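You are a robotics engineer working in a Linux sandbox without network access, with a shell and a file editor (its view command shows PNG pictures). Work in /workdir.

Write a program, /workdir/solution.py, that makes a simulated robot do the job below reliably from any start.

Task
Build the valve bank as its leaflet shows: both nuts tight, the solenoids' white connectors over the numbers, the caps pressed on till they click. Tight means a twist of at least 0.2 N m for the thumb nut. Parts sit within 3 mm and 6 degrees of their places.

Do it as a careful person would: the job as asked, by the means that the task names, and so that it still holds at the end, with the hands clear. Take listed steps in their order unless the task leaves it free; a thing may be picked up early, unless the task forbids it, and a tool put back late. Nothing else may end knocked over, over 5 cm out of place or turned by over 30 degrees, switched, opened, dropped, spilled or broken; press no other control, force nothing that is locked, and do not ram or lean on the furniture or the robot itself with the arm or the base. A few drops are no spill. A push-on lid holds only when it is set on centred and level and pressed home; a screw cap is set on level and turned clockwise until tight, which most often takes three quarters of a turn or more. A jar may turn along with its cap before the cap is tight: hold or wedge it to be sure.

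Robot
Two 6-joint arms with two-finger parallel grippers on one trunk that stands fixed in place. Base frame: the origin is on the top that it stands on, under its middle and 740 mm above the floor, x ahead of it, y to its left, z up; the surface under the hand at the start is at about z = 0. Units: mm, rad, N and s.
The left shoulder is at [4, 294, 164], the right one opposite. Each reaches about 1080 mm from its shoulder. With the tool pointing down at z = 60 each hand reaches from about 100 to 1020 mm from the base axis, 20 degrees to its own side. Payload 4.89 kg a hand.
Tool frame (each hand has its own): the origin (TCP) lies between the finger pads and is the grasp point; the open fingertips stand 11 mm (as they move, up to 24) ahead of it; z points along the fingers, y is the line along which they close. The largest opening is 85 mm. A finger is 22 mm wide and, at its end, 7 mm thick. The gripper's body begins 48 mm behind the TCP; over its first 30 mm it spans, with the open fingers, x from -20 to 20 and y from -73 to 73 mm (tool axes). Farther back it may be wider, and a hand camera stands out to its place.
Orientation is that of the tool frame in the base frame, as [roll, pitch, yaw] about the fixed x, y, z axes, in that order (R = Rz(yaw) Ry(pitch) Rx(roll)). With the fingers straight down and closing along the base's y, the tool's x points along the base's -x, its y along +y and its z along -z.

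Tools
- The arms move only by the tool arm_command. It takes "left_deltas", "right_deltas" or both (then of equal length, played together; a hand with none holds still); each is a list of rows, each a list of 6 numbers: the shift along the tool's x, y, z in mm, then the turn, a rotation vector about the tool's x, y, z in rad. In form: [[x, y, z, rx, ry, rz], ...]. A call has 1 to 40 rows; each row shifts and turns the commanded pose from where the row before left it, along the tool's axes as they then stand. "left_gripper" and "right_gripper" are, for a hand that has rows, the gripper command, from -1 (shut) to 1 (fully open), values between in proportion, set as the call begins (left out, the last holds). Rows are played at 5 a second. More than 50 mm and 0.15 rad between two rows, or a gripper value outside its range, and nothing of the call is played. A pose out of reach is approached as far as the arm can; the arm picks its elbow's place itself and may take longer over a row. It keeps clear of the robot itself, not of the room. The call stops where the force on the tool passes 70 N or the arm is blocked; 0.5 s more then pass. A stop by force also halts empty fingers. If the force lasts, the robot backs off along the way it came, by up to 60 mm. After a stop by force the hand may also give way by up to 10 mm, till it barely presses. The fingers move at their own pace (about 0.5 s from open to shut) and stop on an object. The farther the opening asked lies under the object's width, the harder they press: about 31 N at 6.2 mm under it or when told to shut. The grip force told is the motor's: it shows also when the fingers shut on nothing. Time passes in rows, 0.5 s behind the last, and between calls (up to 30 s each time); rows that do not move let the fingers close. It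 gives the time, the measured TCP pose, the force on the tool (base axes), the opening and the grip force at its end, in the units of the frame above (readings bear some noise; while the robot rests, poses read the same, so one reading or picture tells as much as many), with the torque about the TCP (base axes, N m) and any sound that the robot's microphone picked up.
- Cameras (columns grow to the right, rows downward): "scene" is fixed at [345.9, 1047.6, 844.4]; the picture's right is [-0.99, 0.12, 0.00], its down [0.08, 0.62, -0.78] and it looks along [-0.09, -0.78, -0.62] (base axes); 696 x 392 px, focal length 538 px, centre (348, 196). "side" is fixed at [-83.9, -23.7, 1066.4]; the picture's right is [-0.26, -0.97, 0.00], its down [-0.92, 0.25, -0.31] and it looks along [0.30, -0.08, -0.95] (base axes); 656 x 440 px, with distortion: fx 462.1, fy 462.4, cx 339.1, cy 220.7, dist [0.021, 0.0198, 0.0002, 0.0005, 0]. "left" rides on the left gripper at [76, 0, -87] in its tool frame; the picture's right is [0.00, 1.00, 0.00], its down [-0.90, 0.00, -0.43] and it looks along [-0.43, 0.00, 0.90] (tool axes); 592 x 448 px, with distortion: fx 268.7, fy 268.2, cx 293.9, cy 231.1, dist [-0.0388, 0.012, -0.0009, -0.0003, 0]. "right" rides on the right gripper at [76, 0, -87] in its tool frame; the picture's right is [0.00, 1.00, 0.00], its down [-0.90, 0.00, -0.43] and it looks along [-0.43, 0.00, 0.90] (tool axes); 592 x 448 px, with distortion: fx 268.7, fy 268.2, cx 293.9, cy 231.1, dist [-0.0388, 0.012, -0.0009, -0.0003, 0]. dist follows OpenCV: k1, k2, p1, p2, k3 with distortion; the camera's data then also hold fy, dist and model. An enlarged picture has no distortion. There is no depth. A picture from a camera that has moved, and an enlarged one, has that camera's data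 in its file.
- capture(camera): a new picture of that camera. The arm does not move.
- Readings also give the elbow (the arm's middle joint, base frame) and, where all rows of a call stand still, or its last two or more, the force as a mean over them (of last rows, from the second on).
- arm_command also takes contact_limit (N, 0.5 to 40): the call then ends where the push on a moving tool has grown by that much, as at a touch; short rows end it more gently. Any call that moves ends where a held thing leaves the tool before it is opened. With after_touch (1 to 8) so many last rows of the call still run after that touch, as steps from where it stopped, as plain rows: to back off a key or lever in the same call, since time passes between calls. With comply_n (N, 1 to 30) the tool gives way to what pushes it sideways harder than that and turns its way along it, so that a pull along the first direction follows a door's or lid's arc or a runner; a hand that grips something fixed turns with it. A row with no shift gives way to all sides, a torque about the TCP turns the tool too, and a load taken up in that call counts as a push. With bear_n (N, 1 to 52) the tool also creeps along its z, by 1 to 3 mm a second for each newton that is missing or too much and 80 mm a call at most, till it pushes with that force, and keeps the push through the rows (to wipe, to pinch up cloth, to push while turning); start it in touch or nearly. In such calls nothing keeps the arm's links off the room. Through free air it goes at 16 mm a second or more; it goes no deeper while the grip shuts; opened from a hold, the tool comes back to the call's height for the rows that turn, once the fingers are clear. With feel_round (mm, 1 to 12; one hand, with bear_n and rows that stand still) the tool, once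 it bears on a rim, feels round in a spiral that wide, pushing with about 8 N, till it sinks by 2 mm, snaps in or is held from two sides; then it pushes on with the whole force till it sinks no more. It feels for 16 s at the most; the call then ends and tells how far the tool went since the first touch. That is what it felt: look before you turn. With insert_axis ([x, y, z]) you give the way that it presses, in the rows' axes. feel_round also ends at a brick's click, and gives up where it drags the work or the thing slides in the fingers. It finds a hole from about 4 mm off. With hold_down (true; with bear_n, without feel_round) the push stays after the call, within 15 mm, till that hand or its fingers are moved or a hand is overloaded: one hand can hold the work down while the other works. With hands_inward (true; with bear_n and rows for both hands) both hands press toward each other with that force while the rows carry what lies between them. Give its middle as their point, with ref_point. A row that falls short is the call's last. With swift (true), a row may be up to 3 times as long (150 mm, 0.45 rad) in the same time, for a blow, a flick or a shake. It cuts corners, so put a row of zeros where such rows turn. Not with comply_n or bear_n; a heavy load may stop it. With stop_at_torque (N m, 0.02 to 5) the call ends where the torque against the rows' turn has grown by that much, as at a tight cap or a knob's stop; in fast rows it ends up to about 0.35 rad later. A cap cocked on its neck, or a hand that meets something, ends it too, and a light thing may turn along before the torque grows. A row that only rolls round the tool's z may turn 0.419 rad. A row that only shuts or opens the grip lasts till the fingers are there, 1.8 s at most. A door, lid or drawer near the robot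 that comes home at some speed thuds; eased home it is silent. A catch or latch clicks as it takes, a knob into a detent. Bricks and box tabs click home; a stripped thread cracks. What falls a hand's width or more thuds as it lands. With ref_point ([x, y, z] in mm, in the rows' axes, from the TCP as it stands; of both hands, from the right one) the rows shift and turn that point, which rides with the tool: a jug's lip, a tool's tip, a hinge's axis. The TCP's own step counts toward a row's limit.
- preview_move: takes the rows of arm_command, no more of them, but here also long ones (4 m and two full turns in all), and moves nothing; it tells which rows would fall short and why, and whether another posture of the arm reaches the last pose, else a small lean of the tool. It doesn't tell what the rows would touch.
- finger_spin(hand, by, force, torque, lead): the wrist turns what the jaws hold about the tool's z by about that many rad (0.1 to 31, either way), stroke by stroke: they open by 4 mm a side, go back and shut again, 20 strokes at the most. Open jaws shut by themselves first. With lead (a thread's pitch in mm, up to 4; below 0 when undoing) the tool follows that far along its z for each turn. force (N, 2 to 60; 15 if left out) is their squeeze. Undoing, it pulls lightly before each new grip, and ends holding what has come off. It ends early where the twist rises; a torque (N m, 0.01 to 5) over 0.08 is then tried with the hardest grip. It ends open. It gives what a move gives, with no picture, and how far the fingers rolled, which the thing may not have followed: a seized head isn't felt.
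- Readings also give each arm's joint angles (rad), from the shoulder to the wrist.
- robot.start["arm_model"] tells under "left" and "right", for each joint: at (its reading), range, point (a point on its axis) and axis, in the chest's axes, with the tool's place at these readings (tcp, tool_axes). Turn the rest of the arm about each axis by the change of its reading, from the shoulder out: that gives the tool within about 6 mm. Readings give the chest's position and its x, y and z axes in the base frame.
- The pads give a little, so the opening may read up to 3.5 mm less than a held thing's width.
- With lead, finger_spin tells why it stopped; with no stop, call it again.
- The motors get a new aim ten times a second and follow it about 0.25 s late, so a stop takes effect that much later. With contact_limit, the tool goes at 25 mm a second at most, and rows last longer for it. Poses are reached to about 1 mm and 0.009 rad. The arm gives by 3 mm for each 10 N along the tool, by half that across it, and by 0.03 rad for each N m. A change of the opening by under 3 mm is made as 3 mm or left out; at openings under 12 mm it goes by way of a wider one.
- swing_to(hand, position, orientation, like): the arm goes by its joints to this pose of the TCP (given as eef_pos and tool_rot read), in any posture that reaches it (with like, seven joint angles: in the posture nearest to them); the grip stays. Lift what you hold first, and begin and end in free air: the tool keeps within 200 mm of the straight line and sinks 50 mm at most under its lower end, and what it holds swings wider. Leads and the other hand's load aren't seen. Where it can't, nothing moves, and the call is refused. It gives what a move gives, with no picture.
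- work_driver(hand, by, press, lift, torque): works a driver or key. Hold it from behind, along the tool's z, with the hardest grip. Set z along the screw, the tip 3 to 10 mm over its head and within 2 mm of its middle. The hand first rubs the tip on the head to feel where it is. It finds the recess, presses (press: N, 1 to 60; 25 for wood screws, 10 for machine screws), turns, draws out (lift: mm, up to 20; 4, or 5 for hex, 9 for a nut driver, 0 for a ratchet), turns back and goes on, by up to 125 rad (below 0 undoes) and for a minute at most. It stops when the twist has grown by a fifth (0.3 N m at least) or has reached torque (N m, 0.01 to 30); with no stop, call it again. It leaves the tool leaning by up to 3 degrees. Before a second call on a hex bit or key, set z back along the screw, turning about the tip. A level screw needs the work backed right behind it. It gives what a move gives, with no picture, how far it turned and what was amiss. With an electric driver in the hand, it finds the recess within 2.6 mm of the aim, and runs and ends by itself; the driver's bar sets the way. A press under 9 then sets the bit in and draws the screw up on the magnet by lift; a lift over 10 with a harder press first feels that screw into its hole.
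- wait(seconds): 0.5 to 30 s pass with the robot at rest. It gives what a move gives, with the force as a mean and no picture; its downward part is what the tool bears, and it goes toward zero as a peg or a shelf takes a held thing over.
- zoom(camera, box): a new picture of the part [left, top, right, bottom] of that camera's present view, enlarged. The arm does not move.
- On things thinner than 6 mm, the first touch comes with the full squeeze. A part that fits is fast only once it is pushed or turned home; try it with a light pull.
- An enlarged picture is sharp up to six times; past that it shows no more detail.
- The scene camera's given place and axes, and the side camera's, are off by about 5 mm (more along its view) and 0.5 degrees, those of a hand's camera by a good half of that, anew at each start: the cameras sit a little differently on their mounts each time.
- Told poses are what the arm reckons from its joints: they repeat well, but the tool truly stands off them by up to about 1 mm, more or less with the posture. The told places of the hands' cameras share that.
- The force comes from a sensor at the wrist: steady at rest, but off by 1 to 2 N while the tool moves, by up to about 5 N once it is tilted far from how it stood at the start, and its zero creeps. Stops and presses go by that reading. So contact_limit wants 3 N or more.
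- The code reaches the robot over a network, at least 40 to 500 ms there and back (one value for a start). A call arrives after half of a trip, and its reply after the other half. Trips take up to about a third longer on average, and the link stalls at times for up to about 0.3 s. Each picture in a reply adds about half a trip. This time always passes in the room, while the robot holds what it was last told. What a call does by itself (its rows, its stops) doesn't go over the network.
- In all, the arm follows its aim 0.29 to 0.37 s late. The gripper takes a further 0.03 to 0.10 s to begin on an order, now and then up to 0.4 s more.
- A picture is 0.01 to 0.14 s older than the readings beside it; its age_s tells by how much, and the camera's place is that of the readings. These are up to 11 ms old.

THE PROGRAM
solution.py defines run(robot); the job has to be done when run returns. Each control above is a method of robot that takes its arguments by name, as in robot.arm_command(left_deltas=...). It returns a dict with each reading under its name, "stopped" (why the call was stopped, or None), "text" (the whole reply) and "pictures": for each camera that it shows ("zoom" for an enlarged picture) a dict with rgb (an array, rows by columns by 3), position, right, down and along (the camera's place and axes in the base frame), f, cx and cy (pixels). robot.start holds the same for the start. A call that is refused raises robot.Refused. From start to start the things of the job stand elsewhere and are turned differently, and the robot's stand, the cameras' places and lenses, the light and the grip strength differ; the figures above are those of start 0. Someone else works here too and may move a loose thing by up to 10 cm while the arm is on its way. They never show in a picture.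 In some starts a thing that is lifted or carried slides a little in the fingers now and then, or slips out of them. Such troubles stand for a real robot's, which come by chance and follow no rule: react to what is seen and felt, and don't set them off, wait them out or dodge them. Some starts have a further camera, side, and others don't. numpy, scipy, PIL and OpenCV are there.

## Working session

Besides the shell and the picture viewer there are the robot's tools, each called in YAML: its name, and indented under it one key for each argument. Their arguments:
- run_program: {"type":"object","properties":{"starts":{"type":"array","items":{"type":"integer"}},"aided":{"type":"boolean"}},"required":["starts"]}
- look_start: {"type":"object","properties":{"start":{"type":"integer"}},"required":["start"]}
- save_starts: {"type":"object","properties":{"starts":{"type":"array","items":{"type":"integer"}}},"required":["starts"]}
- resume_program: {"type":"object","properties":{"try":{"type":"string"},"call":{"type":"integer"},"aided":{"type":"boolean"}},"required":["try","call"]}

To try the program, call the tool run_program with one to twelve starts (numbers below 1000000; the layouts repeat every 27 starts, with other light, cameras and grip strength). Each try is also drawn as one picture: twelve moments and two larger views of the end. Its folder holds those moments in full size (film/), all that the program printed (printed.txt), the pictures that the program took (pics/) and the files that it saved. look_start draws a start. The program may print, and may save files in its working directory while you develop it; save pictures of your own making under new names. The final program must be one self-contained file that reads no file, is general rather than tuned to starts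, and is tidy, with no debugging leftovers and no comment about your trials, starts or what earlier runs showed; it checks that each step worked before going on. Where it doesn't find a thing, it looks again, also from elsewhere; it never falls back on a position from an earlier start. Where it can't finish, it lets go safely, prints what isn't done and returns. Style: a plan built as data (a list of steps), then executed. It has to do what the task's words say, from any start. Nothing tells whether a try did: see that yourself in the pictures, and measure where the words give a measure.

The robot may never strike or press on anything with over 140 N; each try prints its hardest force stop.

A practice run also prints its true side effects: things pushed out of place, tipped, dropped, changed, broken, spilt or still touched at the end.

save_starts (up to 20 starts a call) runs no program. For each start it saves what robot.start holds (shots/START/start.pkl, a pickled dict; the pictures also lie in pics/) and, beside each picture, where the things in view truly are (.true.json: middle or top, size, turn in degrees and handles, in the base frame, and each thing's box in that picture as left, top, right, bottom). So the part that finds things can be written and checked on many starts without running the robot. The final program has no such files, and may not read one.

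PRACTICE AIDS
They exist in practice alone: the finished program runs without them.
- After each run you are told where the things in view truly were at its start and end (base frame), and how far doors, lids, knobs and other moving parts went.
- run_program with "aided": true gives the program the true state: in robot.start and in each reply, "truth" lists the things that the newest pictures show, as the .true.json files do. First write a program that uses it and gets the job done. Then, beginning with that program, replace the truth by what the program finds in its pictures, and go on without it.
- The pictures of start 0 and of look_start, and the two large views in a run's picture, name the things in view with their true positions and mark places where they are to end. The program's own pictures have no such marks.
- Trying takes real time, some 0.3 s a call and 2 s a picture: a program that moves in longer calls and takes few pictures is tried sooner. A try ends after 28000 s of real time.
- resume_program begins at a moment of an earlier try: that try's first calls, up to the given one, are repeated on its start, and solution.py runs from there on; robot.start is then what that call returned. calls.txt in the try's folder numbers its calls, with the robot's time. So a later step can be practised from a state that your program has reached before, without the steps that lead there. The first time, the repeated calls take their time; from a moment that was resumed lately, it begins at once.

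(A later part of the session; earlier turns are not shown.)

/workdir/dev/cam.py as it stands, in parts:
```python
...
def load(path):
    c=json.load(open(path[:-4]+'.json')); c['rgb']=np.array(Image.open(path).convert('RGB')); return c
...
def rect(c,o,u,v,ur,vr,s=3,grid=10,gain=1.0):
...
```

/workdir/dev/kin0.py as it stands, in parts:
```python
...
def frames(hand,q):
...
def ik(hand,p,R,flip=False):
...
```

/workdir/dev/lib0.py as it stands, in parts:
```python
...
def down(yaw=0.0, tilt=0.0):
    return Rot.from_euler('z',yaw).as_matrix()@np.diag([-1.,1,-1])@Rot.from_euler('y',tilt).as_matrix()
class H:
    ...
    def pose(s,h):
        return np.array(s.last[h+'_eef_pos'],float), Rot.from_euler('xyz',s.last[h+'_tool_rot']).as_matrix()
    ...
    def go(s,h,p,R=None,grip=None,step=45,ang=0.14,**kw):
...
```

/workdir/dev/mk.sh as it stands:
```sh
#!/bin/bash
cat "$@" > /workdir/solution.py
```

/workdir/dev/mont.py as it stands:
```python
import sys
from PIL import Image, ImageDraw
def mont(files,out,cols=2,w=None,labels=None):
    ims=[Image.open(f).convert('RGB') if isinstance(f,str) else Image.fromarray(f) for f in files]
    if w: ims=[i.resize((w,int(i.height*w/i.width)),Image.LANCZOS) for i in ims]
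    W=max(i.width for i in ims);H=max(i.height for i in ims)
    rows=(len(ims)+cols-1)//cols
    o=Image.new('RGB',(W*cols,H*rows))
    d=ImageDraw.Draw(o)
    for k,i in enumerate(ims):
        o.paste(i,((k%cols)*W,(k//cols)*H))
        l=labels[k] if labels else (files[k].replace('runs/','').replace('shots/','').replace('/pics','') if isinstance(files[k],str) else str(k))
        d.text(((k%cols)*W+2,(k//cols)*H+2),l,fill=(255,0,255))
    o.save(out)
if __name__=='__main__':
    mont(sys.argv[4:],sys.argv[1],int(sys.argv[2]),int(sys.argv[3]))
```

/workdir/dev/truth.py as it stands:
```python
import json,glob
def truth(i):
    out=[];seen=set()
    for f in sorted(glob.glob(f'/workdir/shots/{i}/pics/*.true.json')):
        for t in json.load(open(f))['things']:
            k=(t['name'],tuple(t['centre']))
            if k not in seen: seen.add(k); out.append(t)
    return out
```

run_program:
  starts: [0]

```text
start 0: the program ran to its end; ended at 68 s after 153 calls; force stops 0; side effects: none; picture: runs/006_start0/film.png
truly, at the start (base frame, mm): valve cartridge middle [312.0, 61.0, 39.0], turned -15.0 degrees; valve cartridge middle [350.0, 248.0, 39.0], turned -160.0 degrees; valve cartridge middle [339.0, 133.0, 39.0], turned 61.0 degrees; clamp bar middle [200.0, 259.0, 18.0], turned -91.0 degrees; red solenoid middle [163.0, -322.0, 16.0], turned -3.0 degrees; black solenoid middle [326.0, -61.0, 16.0], turned -104.0 degrees; green solenoid middle [361.0, -431.0, 16.0], turned -128.0 degrees; thumb nut middle [47.0, -130.0, 9.0], turned -53.0 degrees; thumb nut middle [228.0, -246.0, 9.0], turned -14.0 degrees; solenoid cap middle [137.0, -264.0, 8.0], turned 153.0 degrees; solenoid cap middle [322.0, -118.0, 8.0], turned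 -91.0 degrees; solenoid cap middle [13.0, -76.0, 8.0], turned -72.0 degrees; valve bank leaflet middle [485.0, -53.0, 133.0], turned -92.0 degrees; stock carton middle [549.0, -370.0, 50.0], turned -89.0 degrees; stock carton middle [549.0, -550.0, 65.0], turned -90.0 degrees; stock carton middle [549.0, 264.0, 45.0], turned -91.0 degrees
truly, at the end (base frame, mm): valve cartridge middle [312.0, 61.0, 39.0], turned -15.0 degrees; valve cartridge middle [350.0, 248.0, 39.0], turned -160.0 degrees; valve cartridge middle [339.0, 133.0, 39.0], turned 61.0 degrees; clamp bar middle [200.0, 259.0, 18.0], turned -91.0 degrees; red solenoid middle [163.0, -322.0, 16.0], turned -3.0 degrees; black solenoid middle [326.0, -61.0, 16.0], turned -104.0 degrees; green solenoid middle [361.0, -431.0, 16.0], turned -128.0 degrees; thumb nut middle [47.0, -130.0, 9.0], turned -53.0 degrees; thumb nut middle [228.0, -246.0, 9.0], turned -14.0 degrees; solenoid cap middle [137.0, -264.0, 8.0], turned 153.0 degrees; solenoid cap middle [322.0, -118.0, 8.0], turned -91.0 degrees; solenoid cap middle [13.0, -76.0, 8.0], turned -72.0 degrees; valve bank leaflet middle [485.0, -53.0, 133.0], turned -92.0 degrees; stock carton middle [549.0, -370.0, 50.0], turned -89.0 degrees
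] [0. 0. 0.] [328.  301.2 337. ] 18.0 1.7
[0, 0, 1, 0, 0, 0] 1 -> [-0.3  0.1  0.9] [0. 0. 0.] [328.3 301.3 336.1] 19.1 1.8
[0, 0, 0, 0, 0, 0.003] 1 -> [ 0.   0.  -0.1] [0. 0. 0.] [328.3 301.3 336.2] 20.1 2.0
[0, 0, 0, 0, 0, 0.003] 1 -> [ 0.  -0.   0.1] [0.001 0.    0.01 ] [328.3 301.3 336.1] 21.2 1.8
[0, 0, 0, 0, 0, 0.003] 1 -> [0. 0. 0.] [ 0.    -0.    -0.002] [328.3 301.3 336.1] 22.2 2.4
[0, 0, 0, 0, 0, 0.003] 1 -> [0. 0. 0.] [0. 0. 0.] [328.3 301.3 336.1] 23.2 1.8
[0, 0, 0, 0, 0, 0.003] 1 -> [0. 0. 0.] [-0.001  0.     0.011] [328.3 301.3 336.1] 24.3 1.9
[0, 0, 0, 0, 0, 0.003] 1 -> [0. 0. 0.] [ 0.     0.    -0.002] [328.3 301.3 336.1] 25.3 1.7
[10, 0, 0, 0, 0, 0] 1 -> [10.1 -0.1  0.3] [0. 0. 0.] [318.2 301.4 335.8] 26.4 1.8
[-10, 0, 0, 0, 0, 0] 1 -> [-9.6  0.2  0. ] [ 0.    -0.     0.002] [327.8 301.5 335.8] 27.4 2.5
[10, 0, 0, 0, 0, 0] 1 -> [9.1 0.  0.5] [ 0.     0.    -0.002] [318.7 301.7 335.3] 28.4 1.6
[-10, 0, 0, 0, 0, 0] 1 -> [-10.    0.3  -0.4] [ 0.    -0.     0.002] [328.7 301.8 335.7] 29.5 1.6
[10, 0, 0, 0, 0, 0] 1 -> [10.6 -0.4  0.4] [ 0.     0.    -0.002] [318.1 301.6 335.3] 30.5 1.7
[-10, 0, 0, 0, 0, 0] 1 -> [-10.1   0.3   0.1] [ 0.    -0.     0.002] [328.2 301.7 335.2] 31.6 1.9
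[0, 0, 0, 0, 0, 0] 1 -> [ 0.3 -0.  -0. ] [ 0.     0.    -0.002] [327.9 301.7 335.2] 32.6 2.5
[0, 0, 0, 0, 0, 0] 4 -> [-0.1  0.   0.1] [0. 0. 0.] [328.  301.7 335.1] 34.2 2.5
[327.88180902 301.63920047 335.08391923] [328.  301.7 335.1] [[ 1.     0.    -0.001]
 [-0.     1.     0.   ]
 [ 0.001 -0.     1.   ]] [-0.05901808 -0.56536442  1.99737447  1.43204041  1.57120254 -0.07461074] [-0.059, -0.565, 0.0, 1.997, 1.431, 1.571, -0.075]
t: 36.8
left_eef_pos: [233.9, 639.3, 472.3]
left_tool_rot: [3.14, -0.005, -1.74]
left_wrist_force: [0.6, -0.3, -0.6]
left_ft_torque: [0.06, 0.08, -0.01]
left_width: 85.2
left_grip_force: 0.0
left_joint angles: [-1.398, -0.497, 0.0, 1.599, 1.096, 1.573, 0.003]
left_elbow: [32.1, 218.9, 538.1]
right_eef_pos: [403.4, -390.1, 353.0]
right_tool_rot: [3.142, 0.002, 3.141]
right_wrist_force: [0.1, -0.4, 0.6]
right_ft_torque: [0.06, 0.0, 0.02]
right_width: 85.2
right_grip_force: 0.0
right_joint angles: [-0.312, -0.417, 0.0, 1.88, 1.463, 1.571, -0.314]
right_elbow: [-101.9, -360.0, 551.9]
chest position: [-0.0, -0.1, 164.1]
chest axes: [[1.0, 0.0001, 0.0], [-0.0001, 1.0, 0.0], [0.0, 0.0, 1.0]]
go right [ 330 -250  340] -> [ 329.1 -250.2  340.5] rot err [ 0.006 -0.004 -0.   ] F [0.1, -0.3, 0.8] w 85.2 stop None t 38.4 real 3.3 []
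120 201.92250227928162
```

```bash
cd /workdir; head -50 runs/006_start0/printed.txt
```

```text
go left [330 300 340] -> [329.3 299.3 339.2] rot err [ 0.002 -0.002 -0.002] F [0.2, -0.2, -0.2] w 85.2 stop None t 2.5 real 4.5 []
[0, 0, 0, 0, 0, 0] 1 -> [-0.3 -0.1 -0.2] [-0.002  0.002 -0.   ] [329.6 299.2 339.4] 3.5 1.8
[0, 0, 0, 0, 0, 0] 1 -> [0. 0. 0.] [0. 0. 0.] [329.6 299.2 339.4] 4.6 1.7
[0.3, 0, 0, 0, 0, 0] 1 -> [0. 0. 0.] [0. 0. 0.] [329.6 299.2 339.4] 5.6 1.8
[0.3, 0, 0, 0, 0, 0] 1 -> [0. 0. 0.] [0. 0. 0.] [329.6 299.2 339.4] 6.7 2.9
[0.3, 0, 0, 0, 0, 0] 1 -> [0.7 0.8 0.2] [0. 0. 0.] [328.9 300.  339.2] 7.7 1.3
[0.3, 0, 0, 0, 0, 0] 1 -> [0. 0. 0.] [0. 0. 0.] [328.9 300.  339.2] 8.7 1.6
[0.3, 0, 0, 0, 0, 0] 1 -> [0. 0. 0.] [0. 0. 0.] [328.9 300.  339.2] 9.7 1.8
[0.3, 0, 0, 0, 0, 0] 1 -> [0. 0. 0.] [0. 0. 0.] [328.9 300.  339.2] 10.8 1.7
[0, 0.5, 0, 0, 0, 0] 1 -> [0. 0. 0.] [0. 0. 0.] [328.9 300.  339.2] 11.8 2.3
[0, 0.5, 0, 0, 0, 0] 1 -> [1.  0.5 0. ] [0. 0. 0.] [327.9 300.5 339.2] 12.8 1.6
[0, 0.5, 0, 0, 0, 0] 1 -> [-0.1  0.9  0.1] [0. 0. 0.] [328.  301.4 339.1] 13.9 1.5
[0, 0.5, 0, 0, 0, 0] 1 -> [ 0.  -0.1 -0. ] [0. 0. 0.] [328.  301.3 339.1] 14.9 1.6
[0, 0, 1, 0, 0, 0] 1 -> [-0.1 -0.  -0. ] [0. 0. 0.] [328.1 301.3 339.1] 16.0 1.6
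[0, 0, 1, 0, 0, 0] 1 -> [ 0.  -0.2  0.7] [0. 0. 0.] [328.1 301.1 338.4] 17.0 2.4
[0, 0, 1, 0, 0, 0] 1 -> [0.1 0.1 1.4] [0. 0. 0.] [328.  301.2 337. ] 18.0 1.7
[0, 0, 1, 0, 0, 0] 1 -> [-0.3  0.1  0.9] [0. 0. 0.] [328.3 301.3 336.1] 19.1 1.8
[0, 0, 0, 0, 0, 0.003] 1 -> [ 0.   0.  -0.1] [0. 0. 0.] [328.3 301.3 336.2] 20.1 2.0
[0, 0, 0, 0, 0, 0.003] 1 -> [ 0.  -0.   0.1] [0.001 0.    0.01 ] [328.3 301.3 336.1] 21.2 1.8
[0, 0, 0, 0, 0, 0.003] 1 -> [0. 0. 0.] [ 0.    -0.    -0.002] [328.3 301.3 336.1] 22.2 2.4
[0, 0, 0, 0, 0, 0.003] 1 -> [0. 0. 0.] [0. 0. 0.] [328.3 301.3 336.1] 23.2 1.8
[0, 0, 0, 0, 0, 0.003] 1 -> [0. 0. 0.] [-0.001  0.     0.011] [328.3 301.3 336.1] 24.3 1.9
[0, 0, 0, 0, 0, 0.003] 1 -> [0. 0. 0.] [ 0.     0.    -0.002] [328.3 301.3 336.1] 25.3 1.7
[10, 0, 0, 0, 0, 0] 1 -> [10.1 -0.1  0.3] [0. 0. 0.] [318.2 301.4 335.8] 26.4 1.8
[-10, 0, 0, 0, 0, 0] 1 -> [-9.6  0.2  0. ] [ 0.    -0.     0.002] [327.8 301.5 335.8] 27.4 2.5
[10, 0, 0, 0, 0, 0] 1 -> [9.1 0.  0.5] [ 0.     0.    -0.002] [318.7 301.7 335.3] 28.4 1.6
[-10, 0, 0, 0, 0, 0] 1 -> [-10.    0.3  -0.4] [ 0.    -0.     0.002] [328.7 301.8 335.7] 29.5 1.6
[10, 0, 0, 0, 0, 0] 1 -> [10.6 -0.4  0.4] [ 0.     0.    -0.002] [318.1 301.6 335.3] 30.5 1.7
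[-10, 0, 0, 0, 0, 0] 1 -> [-10.1   0.3   0.1] [ 0.    -0.     0.002] [328.2 301.7 335.2] 31.6 1.9
[0, 0, 0, 0, 0, 0] 1 -> [ 0.3 -0.  -0. ] [ 0.     0.    -0.002] [327.9 301.7 335.2] 32.6 2.5
[0, 0, 0, 0, 0, 0] 4 -> [-0.1  0.   0.1] [0. 0. 0.] [328.  301.7 335.1] 34.2 2.5
[327.88180902 301.63920047 335.08391923] [328.  301.7 335.1] [[ 1.     0.    -0.001]
 [-0.     1.     0.   ]
 [ 0.001 -0.     1.   ]] [-0.05901808 -0.56536442  1.99737447  1.43204041  1.57120254 -0.07461074] [-0.059, -0.565, 0.0, 1.997, 1.431, 1.571, -0.075]
t: 36.8
left_eef_pos: [233.9, 639.3, 472.3]
left_tool_rot: [3.14, -0.005, -1.74]
left_wrist_force: [0.6, -0.3, -0.6]
left_ft_torque: [0.06, 0.08, -0.01]
left_width: 85.2
left_grip_force: 0.0
left_joint angles: [-1.398, -0.497, 0.0, 1.599, 1.096, 1.573, 0.003]
left_elbow: [32.1, 218.9, 538.1]
right_eef_pos: [403.4, -390.1, 353.0]
right_tool_rot: [3.142, 0.002, 3.141]
right_wrist_force: [0.1, -0.4, 0.6]
right_ft_torque: [0.06, 0.0, 0.02]
right_width: 85.2
right_grip_force: 0.0
right_joint angles: [-0.312, -0.417, 0.0, 1.88, 1.463, 1.571, -0.314]
```

```bash
cd /workdir; cat > tmp/an.py <<'EOF'
import sys,pickle,re; sys.path.insert(0,'dev')
exec(open('dev/lib0.py').read()); exec(open('dev/kin0.py').read())
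out,last=pickle.load(open('runs/006_start0/prev.pkl','rb'))
def segd(a,b,c,d):
    t=np.linspace(0,1,40)[:,None]; P=a+(b-a)*t
    v=d-c; s=np.clip((P-c)@v/max(v@v,1e-9),0,1); return np.linalg.norm(P-c-s[:,None]*v,axis=1).min()
def caps(hand,q):
    f=frames(hand,q); p,R=f['p'],f['R']; T=lambda x,y,h:p+R@np.array([x,y,-h])
    return dict(base=(f['B']-[0,0,164],f['B']+[0,0,10],62),sh=(f['B'],f['S']+15*f['inn'],60),up=(f['S'],f['E0'],48),el=(f['E0']+10*f['inn'],f['E']-5*f['inn'],56),fore=(f['E'],f['F'],40),
      w1=(f['F']-10*f['inn'],f['G'],42),w2=(f['G']-15*f['e'],f['W'],40),w3=(f['W']-15*R[:,2],T(0,0,130),40),cam=(T(81,0,98),T(40,0,120),17),box=(T(-44,0,95),T(-44,0,107),18),
      link=(T(0,-55,48),T(0,55,48),20),link2=(T(0,-50,75),T(0,50,75),20),f1=(T(0,47,-3),T(0,47,30),11),f2=(T(0,-47,-3),T(0,-47,30),11))
mast=dict(foot=(np.array([0,0,0.]),np.array([0,0,10.]),55),plate=(np.array([-90,0,98.]),np.array([55,0,98.]),25),pole=(np.array([0,0,106.]),np.array([-155,0,800.]),22))
L={'L'+k:v for k,v in caps('left',np.delete(last['left_joint angles'],2)).items()}
def clear(q):
    c=caps('right',q); res=[]
    names=list(c)
    for k in names[2:]:
        for m,v in list(mast.items())+list(L.items()):
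            res.append((segd(*c[k][:2],*v[:2])-c[k][2]-v[2],k,m))
    for k in names[5:]:
        for m in ('base','sh','up'):
            res.append((segd(*c[k][:2],*c[m][:2])-c[k][2]-c[m][2],k,m))
    return sorted(res)
rows_=[]
for (p,R),rows,n0,text in out:
    P=[]
    for r in rows:
        p=p+R@np.array(r[:3]); R=R@Rot.from_rotvec(r[3:]).as_matrix(); P.append((p,R))
    m=re.search(r'\(row (\d+): (.*)\)',text)
    if not m:
        cl=min([clear(ik('right',*x))[0] for x in P[n0-1::3]+P[-1:]]); rows_.append(('ok',cl[1],cl[2],round(cl[0]),P[-1][0][:2].round().tolist())); continue
    k=int(m.group(1))-1
    if k<n0: rows_.append(('early',m.group(2)[:45],P[-1][0][:2].round().tolist())); continue
    q=ik('right',*P[k]); cl=clear(q)
    rows_.append(('fail',cl[0][1],cl[0][2],round(cl[0][0]),cl[1][1],cl[1][2],round(cl[1][0]),P[k][0].round().tolist(),re.sub(r'short by.*?;','',m.group(2)).replace('the arm would meet','')[:90]))
for r in sorted(rows_,key=lambda r:tuple(map(str,r[:3]))): 
    if r[0]!='ok' or r[3]<30: print(*r)
EOF
python3 tmp/an.py
```

```text
early joint 6 at its end (1 is at the shoulder); sh [-12.0, -222.0]
early joint 6 at its end (1 is at the shoulder); sh [-17.0, 125.0]
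early joint 6 at its end (1 is at the shoulder); sh [-5.0, 133.0]
early joint 6 at its end (1 is at the shoulder); sh [125.0, -4.0]
early joint 6 at its end (1 is at the shoulder); sh [144.0, -10.0]
early joint 6 at its end (1 is at the shoulder); sh [150.0, -149.0]
early joint 6 at its end (1 is at the shoulder); sh [19.0, 173.0]
early joint 6 at its end (1 is at the shoulder); sh [280.0, -270.0]
early joint 6 at its end (1 is at the shoulder); sh [36.0, -92.0]
early joint 6 at its end (1 is at the shoulder); sh [4.0, -183.0]
early joint 6 at its end (1 is at the shoulder); sh [42.0, -28.0]
early joint 6 at its end (1 is at the shoulder); sh [50.0, -215.0]
early joint 6 at its end (1 is at the shoulder); sh [57.0, 48.0]
early joint 6 at its end (1 is at the shoulder); sh [74.0, -164.0]
early the arm would meet the other arm; short by 10 [126.0, 447.0]
early the arm would meet the other arm; short by 10 [16.0, 177.0]
early the arm would meet the other arm; short by 10 [185.0, 338.0]
early the arm would meet the other arm; short by 10 [245.0, 216.0]
early the arm would meet the other arm; short by 11 [27.0, 358.0]
early the arm would meet the other arm; short by 12 [46.0, 435.0]
early the arm would meet the other arm; short by 14 [103.0, 450.0]
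early the arm would meet the other arm; short by 14 [105.0, 216.0]
early the arm would meet the other arm; short by 14 [62.0, 439.0]
early the arm would meet the other arm; short by 15 [135.0, 192.0]
early the arm would meet the other arm; short by 15 [234.0, 263.0]
early the arm would meet the other arm; short by 16 [146.0, 235.0]
early the arm would meet the other arm; short by 17 [182.0, 247.0]
early the arm would meet the other arm; short by 17 [217.0, 276.0]
early the arm would meet the other arm; short by 18 [102.0, 477.0]
early the arm would meet the other arm; short by 18 [155.0, 262.0]
early the arm would meet the other arm; short by 18 [247.0, 302.0]
early the arm would meet the other arm; short by 19 [39.0, 471.0]
early the arm would meet the other arm; short by 20 [196.0, 295.0]
early the arm would meet the other arm; short by 21 [229.0, 319.0]
early the arm would meet the other arm; short by 22 [15.0, 276.0]
early the arm would meet the other arm; short by 22 [3.0, 270.0]
early the arm would meet the other arm; short by 23 [188.0, 323.0]
early the arm would meet the other arm; short by 23 [211.0, 335.0]
early the arm would meet the other arm; short by 23 [219.0, 290.0]
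early the arm would meet the other arm; short by 23 [29.0, 284.0]
early the arm would meet the other arm; short by 27 [110.0, 343.0]
early the arm would meet the other arm; short by 30 [158.0, 391.0]
early the arm would meet the other arm; short by 34 [154.0, 430.0]
early the arm would meet the other arm; short by 50 [160.0, 277.0]
early the arm would meet the other arm; short by 53 [138.0, 125.0]
early the arm would meet the other arm; short by 54 [120.0, 317.0]
early the arm would meet the other arm; short by 57 [197.0, 319.0]
early the arm would meet the other arm; short by 64 [48.0, 468.0]
early the arm would meet the other arm; short by 65 [14.0, 145.0]
early the arm would meet the other arm; short by 67 [140.0, 296.0]
early the arm would meet the other arm; short by 77 [149.0, 152.0]
early the arm would meet the other arm; short by 77 [56.0, 151.0]
early the arm would meet the other arm; short by 81 [145.0, 154.0]
early the arm would meet the other arm; short by 90 [107.0, 128.0]
early the arm would meet the other arm; short by 90 [242.0, 188.0]
early the arm would meet the other arm; short by 90 [249.0, 455.0]
early the arm would meet the other arm; short by 94 [184.0, 410.0]
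early the arm would meet the other arm; short by 95 [118.0, 166.0]
early the arm would meet the other arm; short by 97 [150.0, 349.0]
early the arm would meet the other arm; short by 97 [98.0, 165.0]
early the arm would meet the other arm; short by 98 [124.0, 169.0]
early the arm would meet the other arm; short by 99 [189.0, 179.0]
early the arm would meet the robot's body; short by [-7.0, -10.0]
early the arm would meet the robot's body; short by [12.0, -45.0]
early the arm would meet the robot's body; short by [150.0, -540.0]
early the arm would meet the robot's body; short by [207.0, -419.0]
fail cam pole -10 w3 pole 30 [44.0, 29.0, 180.0]  the robot's body;  no clear posture reaches the last pose from here; it does with the too
fail cam sh 23 w1 base 36 [81.0, -215.0, 60.0]  the robot's body;  another posture of the arm reaches the last pose
fail cam sh 28 cam up 42 [-21.0, -209.0, 60.0]  the robot's body;  no clear posture reaches the last pose from here; it does with the too
fail el pole -9 up pole 4 [255.0, -440.0, 260.0]  the robot's body;  another posture of the arm reaches the last pose
fail f1 sh 13 f1 up 26 [44.0, -260.0, 240.0]  the robot's body;  no clear posture reaches the last pose from here; it does with the too
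fail f1 sh 19 f1 up 32 [188.0, -303.0, 230.0]  the robot's body;  no clear posture reaches the last pose from here; it does with the too
fail f1 sh 16 f1 up 31 [157.0, -282.0, 230.0]  the robot's body;  no clear posture reaches the last pose from here; it does with the too
fail f1 sh 19 f1 up 32 [175.0, -316.0, 250.0]  the robot's body;  no clear posture reaches the last pose from here; it does with the too
fail f1 sh 13 f1 up 24 [164.0, -331.0, 250.0]  the robot's body;  no clear posture reaches the last pose from here
fail f2 plate -12 link pole -10 [14.0, 69.0, 110.0]  the robot's body;  no clear posture reaches the last pose from here
fail f2 plate -6 link pole -6 [5.0, -75.0, 100.0]  the robot's body;  no clear posture reaches the last pose from here
fail f2 sh 13 f2 up 25 [163.0, -287.0, 230.0]  the robot's body;  no clear posture reaches the last pose from here; it does with the too
fail f2 sh 17 f2 up 35 [45.0, -260.0, 240.0]  the robot's body;  no clear posture reaches the last pose from here; it does with the too
fail f2 sh 22 f2 up 41 [-11.0, -258.0, 210.0]  the robot's body;  no clear posture reaches the last pose from here; it does with the too
fail f2 sh 15 f2 up 33 [58.0, -256.0, 230.0]  the robot's body;  no clear posture reaches the last pose from here; it does with the too
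fail f2 sh 23 f2 up 41 [143.0, -261.0, 210.0]  the robot's body;  no clear posture reaches the last pose from here; it does with the too
fail link plate 1 f1 foot 1 [55.0, 94.0, 40.0]  the robot's body;  no clear posture reaches the last pose from here; it does with the too
fail link pole -7 link2 pole 2 [2.0, 68.0, 310.0]  the robot's body;  no clear posture reaches the last pose from here
fail link pole -9 f1 pole -2 [32.0, 34.0, 280.0]  the robot's body;  no clear posture reaches the last pose from here
fail link pole 3 link2 pole 5 [45.0, -33.0, 90.0]  the robot's body;  no clear posture reaches the last pose from here
fail w1 base 32 w2 up 34 [250.0, -318.0, 50.0]  the robot's body;  no clear posture reaches the last pose from here; it does with the too
fail w1 base 38 link2 sh 39 [209.0, -568.0, 60.0]  the robot's body;  another posture of the arm reaches the last pose
fail w1 base 38 w2 up 40 [190.0, -256.0, 60.0]  the robot's body;  another posture of the arm reaches the last pose
fail w1 base 38 w2 up 39 [228.0, -568.0, 50.0]  the robot's body;  no clear posture reaches the last pose from here; it does with the too
fail w1 base 40 w2 up 40 [254.0, -537.0, 50.0]  the robot's body;  no clear posture reaches the last pose from here; it does with the too
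fail w1 pole -15 w2 pole -14 [-15.0, 88.0, 200.0]  the robot's body;  no clear posture reaches the last pose from here; it does with the too
fail w2 up 30 w1 base 33 [134.0, -187.0, 20.0]  the robot's body;  no clear posture reaches the last pose from here; it does with the too
fail w2 up 36 w1 base 38 [-28.0, -193.0, 30.0]  the robot's body;  no clear posture reaches the last pose from here; it does with the too
fail w2 up 36 w2 sh 39 [221.0, -614.0, 20.0]  the robot's body;  no clear posture reaches the last pose from here; it does with the too
fail w2 up 35 w2 sh 38 [264.0, -565.0, 20.0]  the robot's body;  no clear posture reaches the last pose from here; it does with the too
fail w2 up 31 w1 base 32 [156.0, -204.0, 30.0]  the robot's body;  no clear posture reaches the last pose from here; it does with the too
ok box plate 4 [128.0, -34.0]
ok box plate 9 [101.0, -73.0]
ok cam plate -20 [104.0, -44.0]
ok cam plate 9 [123.0, -108.0]
ok cam plate -11 [122.0, 23.0]
ok f2 foot 16 [-7.0, -101.0]
ok link plate 24 [153.0, -52.0]
ok link plate 2 [101.0, 86.0]
ok link plate -3 [141.0, 33.0]
ok link plate -24 [101.0, -55.0]
```

```bash
cd /workdir
python3 - <<'EOF'
import sys; sys.path.insert(0,'dev')
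from cam import *; from mont import mont
ims=[]
for f in ('004_start0/pics/004_zoom','003_start0/pics/005_zoom','003_start0/pics/009_zoom'):
    ims.append(rect(load('runs/'+f+'.png'),[200,-50,40],[0,-1,0],[1,0,0],(-160,160),(-55,55),4,10,1.4))
mont(ims,'tmp/a.png',1)
EOF
```

```text
(no output)
```

View /workdir/tmp/a.png

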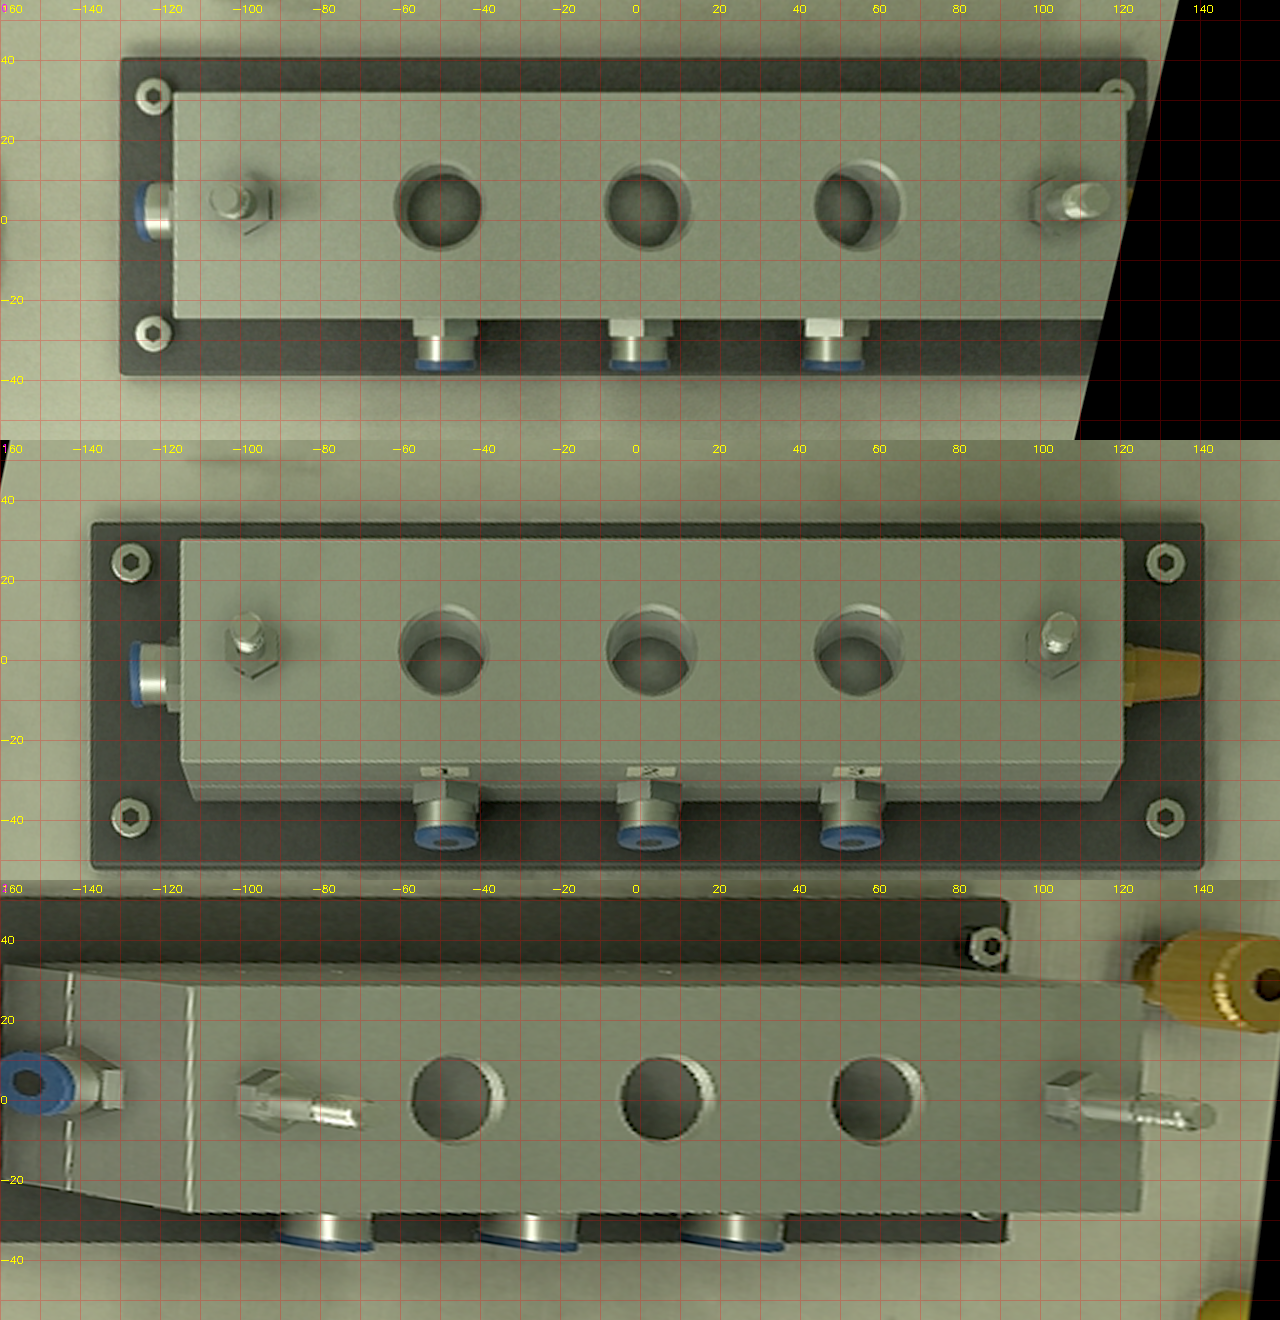

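```bash
cd /workdir; cat >> dev/lib0.py <<'EOF'
def zoom_at(h,hand,target,half):
    p,R=h.pose(hand)
    cam=p+R@np.array([76,0,-87.]); M=np.array([[0,1,0],[-0.903,0,-0.43],[-0.43,0,0.903]])@R.T
    q=M@(np.array(target,float)-cam); u=268.7*q[0]/q[2]+293.9; v=268.2*q[1]/q[2]+231.1
    w=268.7*half/q[2]; hh=w*448/592
    box=[int(max(0,u-w)),int(max(0,v-hh)),int(min(592,u+w)),int(min(448,v+hh))]
    return h.r.zoom(camera=hand,box=box)
EOF
cat > tmp/e.py <<'EOF'
def run(robot):
    h=H(robot)
    h.go('left',[300,200,340],down())
    M=[203,-52,43]
    for p,yaw,tilt in (([230,-52,170],0,0),([215,-52,170],0.8,0),([215,-40,190],1.57,0),([215,-52,170],2.2,0),([215,-52,170],-0.8,0),([215,-60,190],-1.57,0),([215,-52,170],-2.6,0),([200,-52,170],0,-0.3)):
        h.go('left',p,down(yaw,tilt)) if abs(yaw+0.8)>0.01 else (h.go('left',p,down(0.7)),h.go('left',p,down(yaw)))
        zoom_at(h,'left',M,160)
    for y in (49,-153):
        zoom_at(h,'left',[203,y,50],40)
    h.go('left',[300,-61,120],down(0))
    zoom_at(h,'left',[326,-61,16],45)
    zoom_at(h,'left',[322,-118,8],45)
    h.go('left',[326,-61,130],down(1.3))
    zoom_at(h,'left',[326,-61,16],45)
    h.go('left',[326,0,130],down(-1.3,-0.3))
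    zoom_at(h,'left',[326,-61,16],45)
    zoom_at(h,'left',[312,61,40],60)
    h.go('left',[260,-200,130],down(-1.3,-0.3))
    zoom_at(h,'left',[228,-246,9],35)
    h.go('left',[250,-200,200],down(-1.3,0))
    h.go('left',[280,230,200],down(0))
    zoom_at(h,'left',[200,259,20],150)
    h.go('left',[300,230,170],down(1.57))
    zoom_at(h,'left',[240,259,20],150)
    h.go('left',[330,0,300],down(0))
    robot.capture(camera='left')
    zoom_at(h,'left',[470,-53,110],260)
EOF
dev/mk.sh dev/lib0.py dev/kin0.py tmp/e.py
python3 - <<'EOF'
import sys; sys.path.insert(0,'dev')
from truth import truth
for i in range(27):
    T=truth(i); L=[t for t in T if 'leaflet' in t['name']][0]
    print(i,L['centre'][:2],L['yaw'],[(t['centre'][0]-L['centre'][0],t['centre'][1]-L['centre'][1],t['size'][2],t['yaw']) for t in T if 'carton' in t['name']])
EOF
```

```text
0 [485.0, -53.0] -92.0 [(64.0, -317.0, 100.0, -89.0), (64.0, -497.0, 130.0, -90.0), (64.0, 317.0, 90.0, -91.0)]
1 [528.0, -3.0] -90.0 [(71.0, -317.0, 100.0, -90.0), (71.0, 317.0, 90.0, -91.0)]
2 [569.0, -5.0] -91.0 [(30.0, 319.0, 90.0, -91.0), (30.0, -315.0, 100.0, -90.0)]
3 [537.0, -103.0] -91.0 [(62.0, 317.0, 90.0, -91.0), (62.0, -317.0, 100.0, -89.0), (62.0, 497.0, 120.0, -89.0)]
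4 [543.0, -1.0] -89.0 [(56.0, -319.0, 100.0, -90.0), (56.0, 315.0, 90.0, -91.0), (56.0, -499.0, 130.0, -90.0)]
5 [478.0, -103.0] -90.0 [(71.0, 317.0, 90.0, -91.0), (71.0, -497.0, 130.0, -90.0), (71.0, 497.0, 120.0, -89.0)]
6 [519.0, -103.0] -92.0 [(80.0, -317.0, 100.0, -89.0), (80.0, -497.0, 130.0, -90.0), (80.0, 317.0, 90.0, -91.0)]
7 [528.0, -3.0] -90.0 [(71.0, 317.0, 90.0, -91.0), (71.0, 497.0, 120.0, -90.0), (71.0, -317.0, 100.0, -90.0)]
8 [504.0, -3.0] -88.0 [(95.0, 317.0, 90.0, -91.0), (95.0, -317.0, 100.0, -90.0)]
9 [528.0, -103.0] -90.0 [(71.0, -317.0, 100.0, -89.0), (71.0, 497.0, 120.0, -89.0), (71.0, 317.0, 90.0, -91.0)]
10 [528.0, -3.0] -90.0 [(71.0, -317.0, 100.0, -90.0), (71.0, -497.0, 130.0, -90.0)]
11 [528.0, -3.0] -90.0 [(71.0, 317.0, 90.0, -91.0), (71.0, 497.0, 120.0, -90.0), (71.0, -317.0, 100.0, -90.0)]
12 [485.0, 43.0] -91.0 [(64.0, -313.0, 100.0, -90.0), (64.0, 321.0, 90.0, -91.0)]
13 [528.0, -3.0] -90.0 [(71.0, 317.0, 90.0, -91.0), (71.0, -317.0, 100.0, -90.0), (71.0, 497.0, 120.0, -90.0)]
14 [478.0, -3.0] -90.0 [(71.0, -317.0, 100.0, -90.0), (71.0, -497.0, 130.0, -90.0), (71.0, 317.0, 90.0, -91.0)]
15 [523.0, -3.0] -92.0 [(76.0, -317.0, 100.0, -90.0), (76.0, 317.0, 90.0, -91.0), (76.0, 497.0, 120.0, -90.0)]
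16 [531.0, -105.0] -92.0 [(68.0, 319.0, 90.0, -91.0), (68.0, 499.0, 120.0, -89.0)]
17 [519.0, -100.0] -91.0 [(80.0, 494.0, 120.0, -90.0), (80.0, 314.0, 90.0, -91.0), (80.0, -320.0, 100.0, -90.0)]
18 [533.0, 0.0] -90.0 [(66.0, -320.0, 100.0, -90.0), (66.0, 314.0, 90.0, -91.0)]
19 [528.0, -3.0] -90.0 [(71.0, 317.0, 90.0, -91.0), (71.0, 497.0, 120.0, -90.0), (71.0, -317.0, 100.0, -90.0)]
20 [522.0, -6.0] -88.0 [(77.0, 320.0, 90.0, -91.0), (77.0, 500.0, 120.0, -90.0)]
21 [528.0, -103.0] -90.0 [(71.0, 317.0, 90.0, -91.0), (71.0, 497.0, 120.0, -90.0)]
22 [532.0, -58.0] -90.0 [(67.0, 322.0, 90.0, -91.0), (67.0, -312.0, 100.0, -90.0), (67.0, -492.0, 130.0, -90.0)]
23 [528.0, -103.0] -90.0 [(71.0, -317.0, 100.0, -89.0), (71.0, -497.0, 130.0, -90.0), (71.0, 317.0, 90.0, -91.0)]
24 [528.0, -103.0] -90.0 [(71.0, 317.0, 90.0, -91.0), (71.0, 497.0, 120.0, -90.0)]
25 [528.0, -53.0] -90.0 [(71.0, -317.0, 100.0, -90.0), (71.0, 317.0, 90.0, -91.0), (71.0, 497.0, 120.0, -90.0)]
26 [534.0, -2.0] -88.0 [(65.0, 316.0, 90.0, -91.0), (65.0, -318.0, 100.0, -89.0)]
```

run_program:
  starts: [0]

```text
start 0: the program ran to its end; ended at 57 s after 38 calls; force stops 0; side effects: none; picture: runs/007_start0/film.png
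truly, at the start (base frame, mm): valve cartridge middle [312.0, 61.0, 39.0], turned -15.0 degrees; valve cartridge middle [350.0, 248.0, 39.0], turned -160.0 degrees; valve cartridge middle [339.0, 133.0, 39.0], turned 61.0 degrees; clamp bar middle [200.0, 259.0, 18.0], turned -91.0 degrees; red solenoid middle [163.0, -322.0, 16.0], turned -3.0 degrees; black solenoid middle [326.0, -61.0, 16.0], turned -104.0 degrees; green solenoid middle [361.0, -431.0, 16.0], turned -128.0 degrees; thumb nut middle [47.0, -130.0, 9.0], turned -53.0 degrees; thumb nut middle [228.0, -246.0, 9.0], turned -14.0 degrees; solenoid cap middle [137.0, -264.0, 8.0], turned 153.0 degrees; solenoid cap middle [322.0, -118.0, 8.0], turned -91.0 degrees; solenoid cap middle [13.0, -76.0, 8.0], turned -72.0 degrees; valve bank leaflet middle [485.0, -53.0, 133.0], turned -92.0 degrees; stock carton middle [549.0, -370.0, 50.0], turned -89.0 degrees; stock carton middle [549.0, -550.0, 65.0], turned -90.0 degrees; stock carton middle [549.0, 264.0, 45.0], turned -91.0 degrees
truly, at the end (base frame, mm): valve cartridge middle [312.0, 61.0, 39.0], turned -15.0 degrees; valve cartridge middle [350.0, 248.0, 39.0], turned -160.0 degrees; valve cartridge middle [339.0, 133.0, 39.0], turned 61.0 degrees; clamp bar middle [200.0, 259.0, 18.0], turned -91.0 degrees; red solenoid middle [163.0, -322.0, 16.0], turned -3.0 degrees; black solenoid middle [326.0, -61.0, 16.0], turned -104.0 degrees; green solenoid middle [361.0, -431.0, 16.0], turned -128.0 degrees; thumb nut middle [47.0, -130.0, 9.0], turned -53.0 degrees; thumb nut middle [228.0, -246.0, 9.0], turned -14.0 degrees; solenoid cap middle [137.0, -264.0, 8.0], turned 153.0 degrees; solenoid cap middle [322.0, -118.0, 8.0], turned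 -91.0 degrees; solenoid cap middle [13.0, -76.0, 8.0], turned -72.0 degrees; valve bank leaflet middle [485.0, -53.0, 133.0], turned -92.0 degrees; stock carton middle [549.0, -370.0, 50.0], turned -89.0 degrees; stock carton middle [549.0, -550.0, 65.0], turned -90.0 degrees; cartridge rack middle [277.0, 247.0, 10.0], turned -90.0 degrees
go left [300 200 340] -> [300.7 199.7 341. ] rot err [-0.     0.    -0.001] F [0.1, 0.0, -0.3] w 85.2 stop None t 3.0 real 4.6 []
go left [230 -52 170] -> [229.4 -52.7 169.5] rot err [-0.006 -0.002 -0.002] F [-0.1, -0.2, -0.3] w 85.2 stop None t 5.2 real 3.9 []
go left [215 -52 170] -> [216.  -51.3 169.4] rot err [0.005 0.003 0.004] F [0.6, 0.0, -0.3] w 85.2 stop None t 7.7 real 3.6 []
go left [215 -40 190] -> [213.7 -40.1 189.7] rot err [-0.     0.002  0.002] F [0.5, -0.2, -0.2] w 85.2 stop None t 10.9 real 4.4 []
go left [215 -52 170] -> [216.6 -48.9 173.9] rot err [-0.003 -0.002  0.109] F [0.1, -0.4, -0.2] w 85.2 stop None t 13.1 real 3.1 []
go left [215 -52 170] -> [214.9 -51.9 170.4] rot err [0.002 0.003 0.007] F [-0.5, -0.2, -0.1] w 85.2 stop None t 16.3 real 5.2 []
go left [215 -52 170] -> [214.1 -52.1 169.9] rot err [-0.     0.    -0.004] F [0.2, 0.2, -0.5] w 85.2 stop None t 19.4 real 4.5 []
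go left [215 -60 190] -> [215.  -60.  190.3] rot err [0.002 0.    0.005] F [0.1, 0.2, -0.2] w 85.2 stop None t 21.7 real 3.7 []
go left [215 -52 170] -> [215.4 -52.3 170.7] rot err [-0.002  0.002  0.001] F [0.3, 0.1, 0.3] w 85.2 stop None t 24.6 real 3.7 []
go left [200 -52 170] -> [199.7 -51.7 170.2] rot err [-0.006  0.002 -0.008] F [-0.6, 0.1, -0.8] w 85.2 stop None t 29.7 real 7.2 []
go left [300 -61 120] -> [300.6 -61.8 119.5] rot err [-0.002 -0.002  0.004] F [-0.3, 0.1, -0.6] w 85.2 stop None t 32.4 real 3.2 []
go left [326 -61 130] -> [325.7 -60.4 129.8] rot err [ 0.002  0.004 -0.001] F [-0.2, -0.2, -0.9] w 85.2 stop None t 36.0 real 5.1 []
go left [326   0 130] -> [326.   -0.4 130.1] rot err [ 0.002 -0.002  0.002] F [0.5, -0.4, -0.7] w 85.2 stop None t 41.0 real 8.4 []
go left [ 260 -200  130] -> [ 259.7 -200.2  128.7] rot err [-0.     0.005 -0.001] F [0.8, 0.4, -0.1] w 85.2 stop None t 43.6 real 3.6 []
go left [ 250 -200  200] -> [ 250.6 -200.1  200.6] rot err [-0.001 -0.003 -0.001] F [0.2, 0.1, -0.2] w 85.2 stop None t 45.4 real 2.5 []
go left [280 230 200] -> [279.6 230.2 199.9] rot err [0.006 0.    0.001] F [0.0, -0.1, -0.3] w 85.2 stop None t 48.4 real 4.7 []
go left [300 230 170] -> [300.6 230.1 169.8] rot err [-0.003 -0.003 -0.001] F [-0.1, 0.0, -0.2] w 85.2 stop None t 52.0 real 4.9 []
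go left [330   0 300] -> [329.5  -0.9 300.1] rot err [-0.004 -0.003  0.001] F [-0.2, 0.3, -0.6] w 85.2 stop None t 55.6 real 6.3 []
```

```bash
cd /workdir
P=runs/007_start0/pics; ls $P/*.png | grep -v 000_ | tr '\n' ' '; python3 dev/mont.py tmp/a.png 4 480 $(ls $P/*.png | grep -v 000_ | tail -12)
```

```text
runs/007_start0/pics/004_zoom.png runs/007_start0/pics/006_zoom.png runs/007_start0/pics/009_zoom.png runs/007_start0/pics/011_zoom.png runs/007_start0/pics/015_zoom.png runs/007_start0/pics/018_zoom.png runs/007_start0/pics/020_zoom.png runs/007_start0/pics/023_zoom.png runs/007_start0/pics/024_zoom.png runs/007_start0/pics/025_zoom.png runs/007_start0/pics/027_zoom.png runs/007_start0/pics/028_zoom.png runs/007_start0/pics/031_zoom.png runs/007_start0/pics/034_zoom.png runs/007_start0/pics/035_zoom.png runs/007_start0/pics/037_zoom.png runs/007_start0/pics/041_zoom.png runs/007_start0/pics/043_zoom.png runs/007_start0/pics/046_left.png runs/007_start0/pics/047_zoom.png 
```

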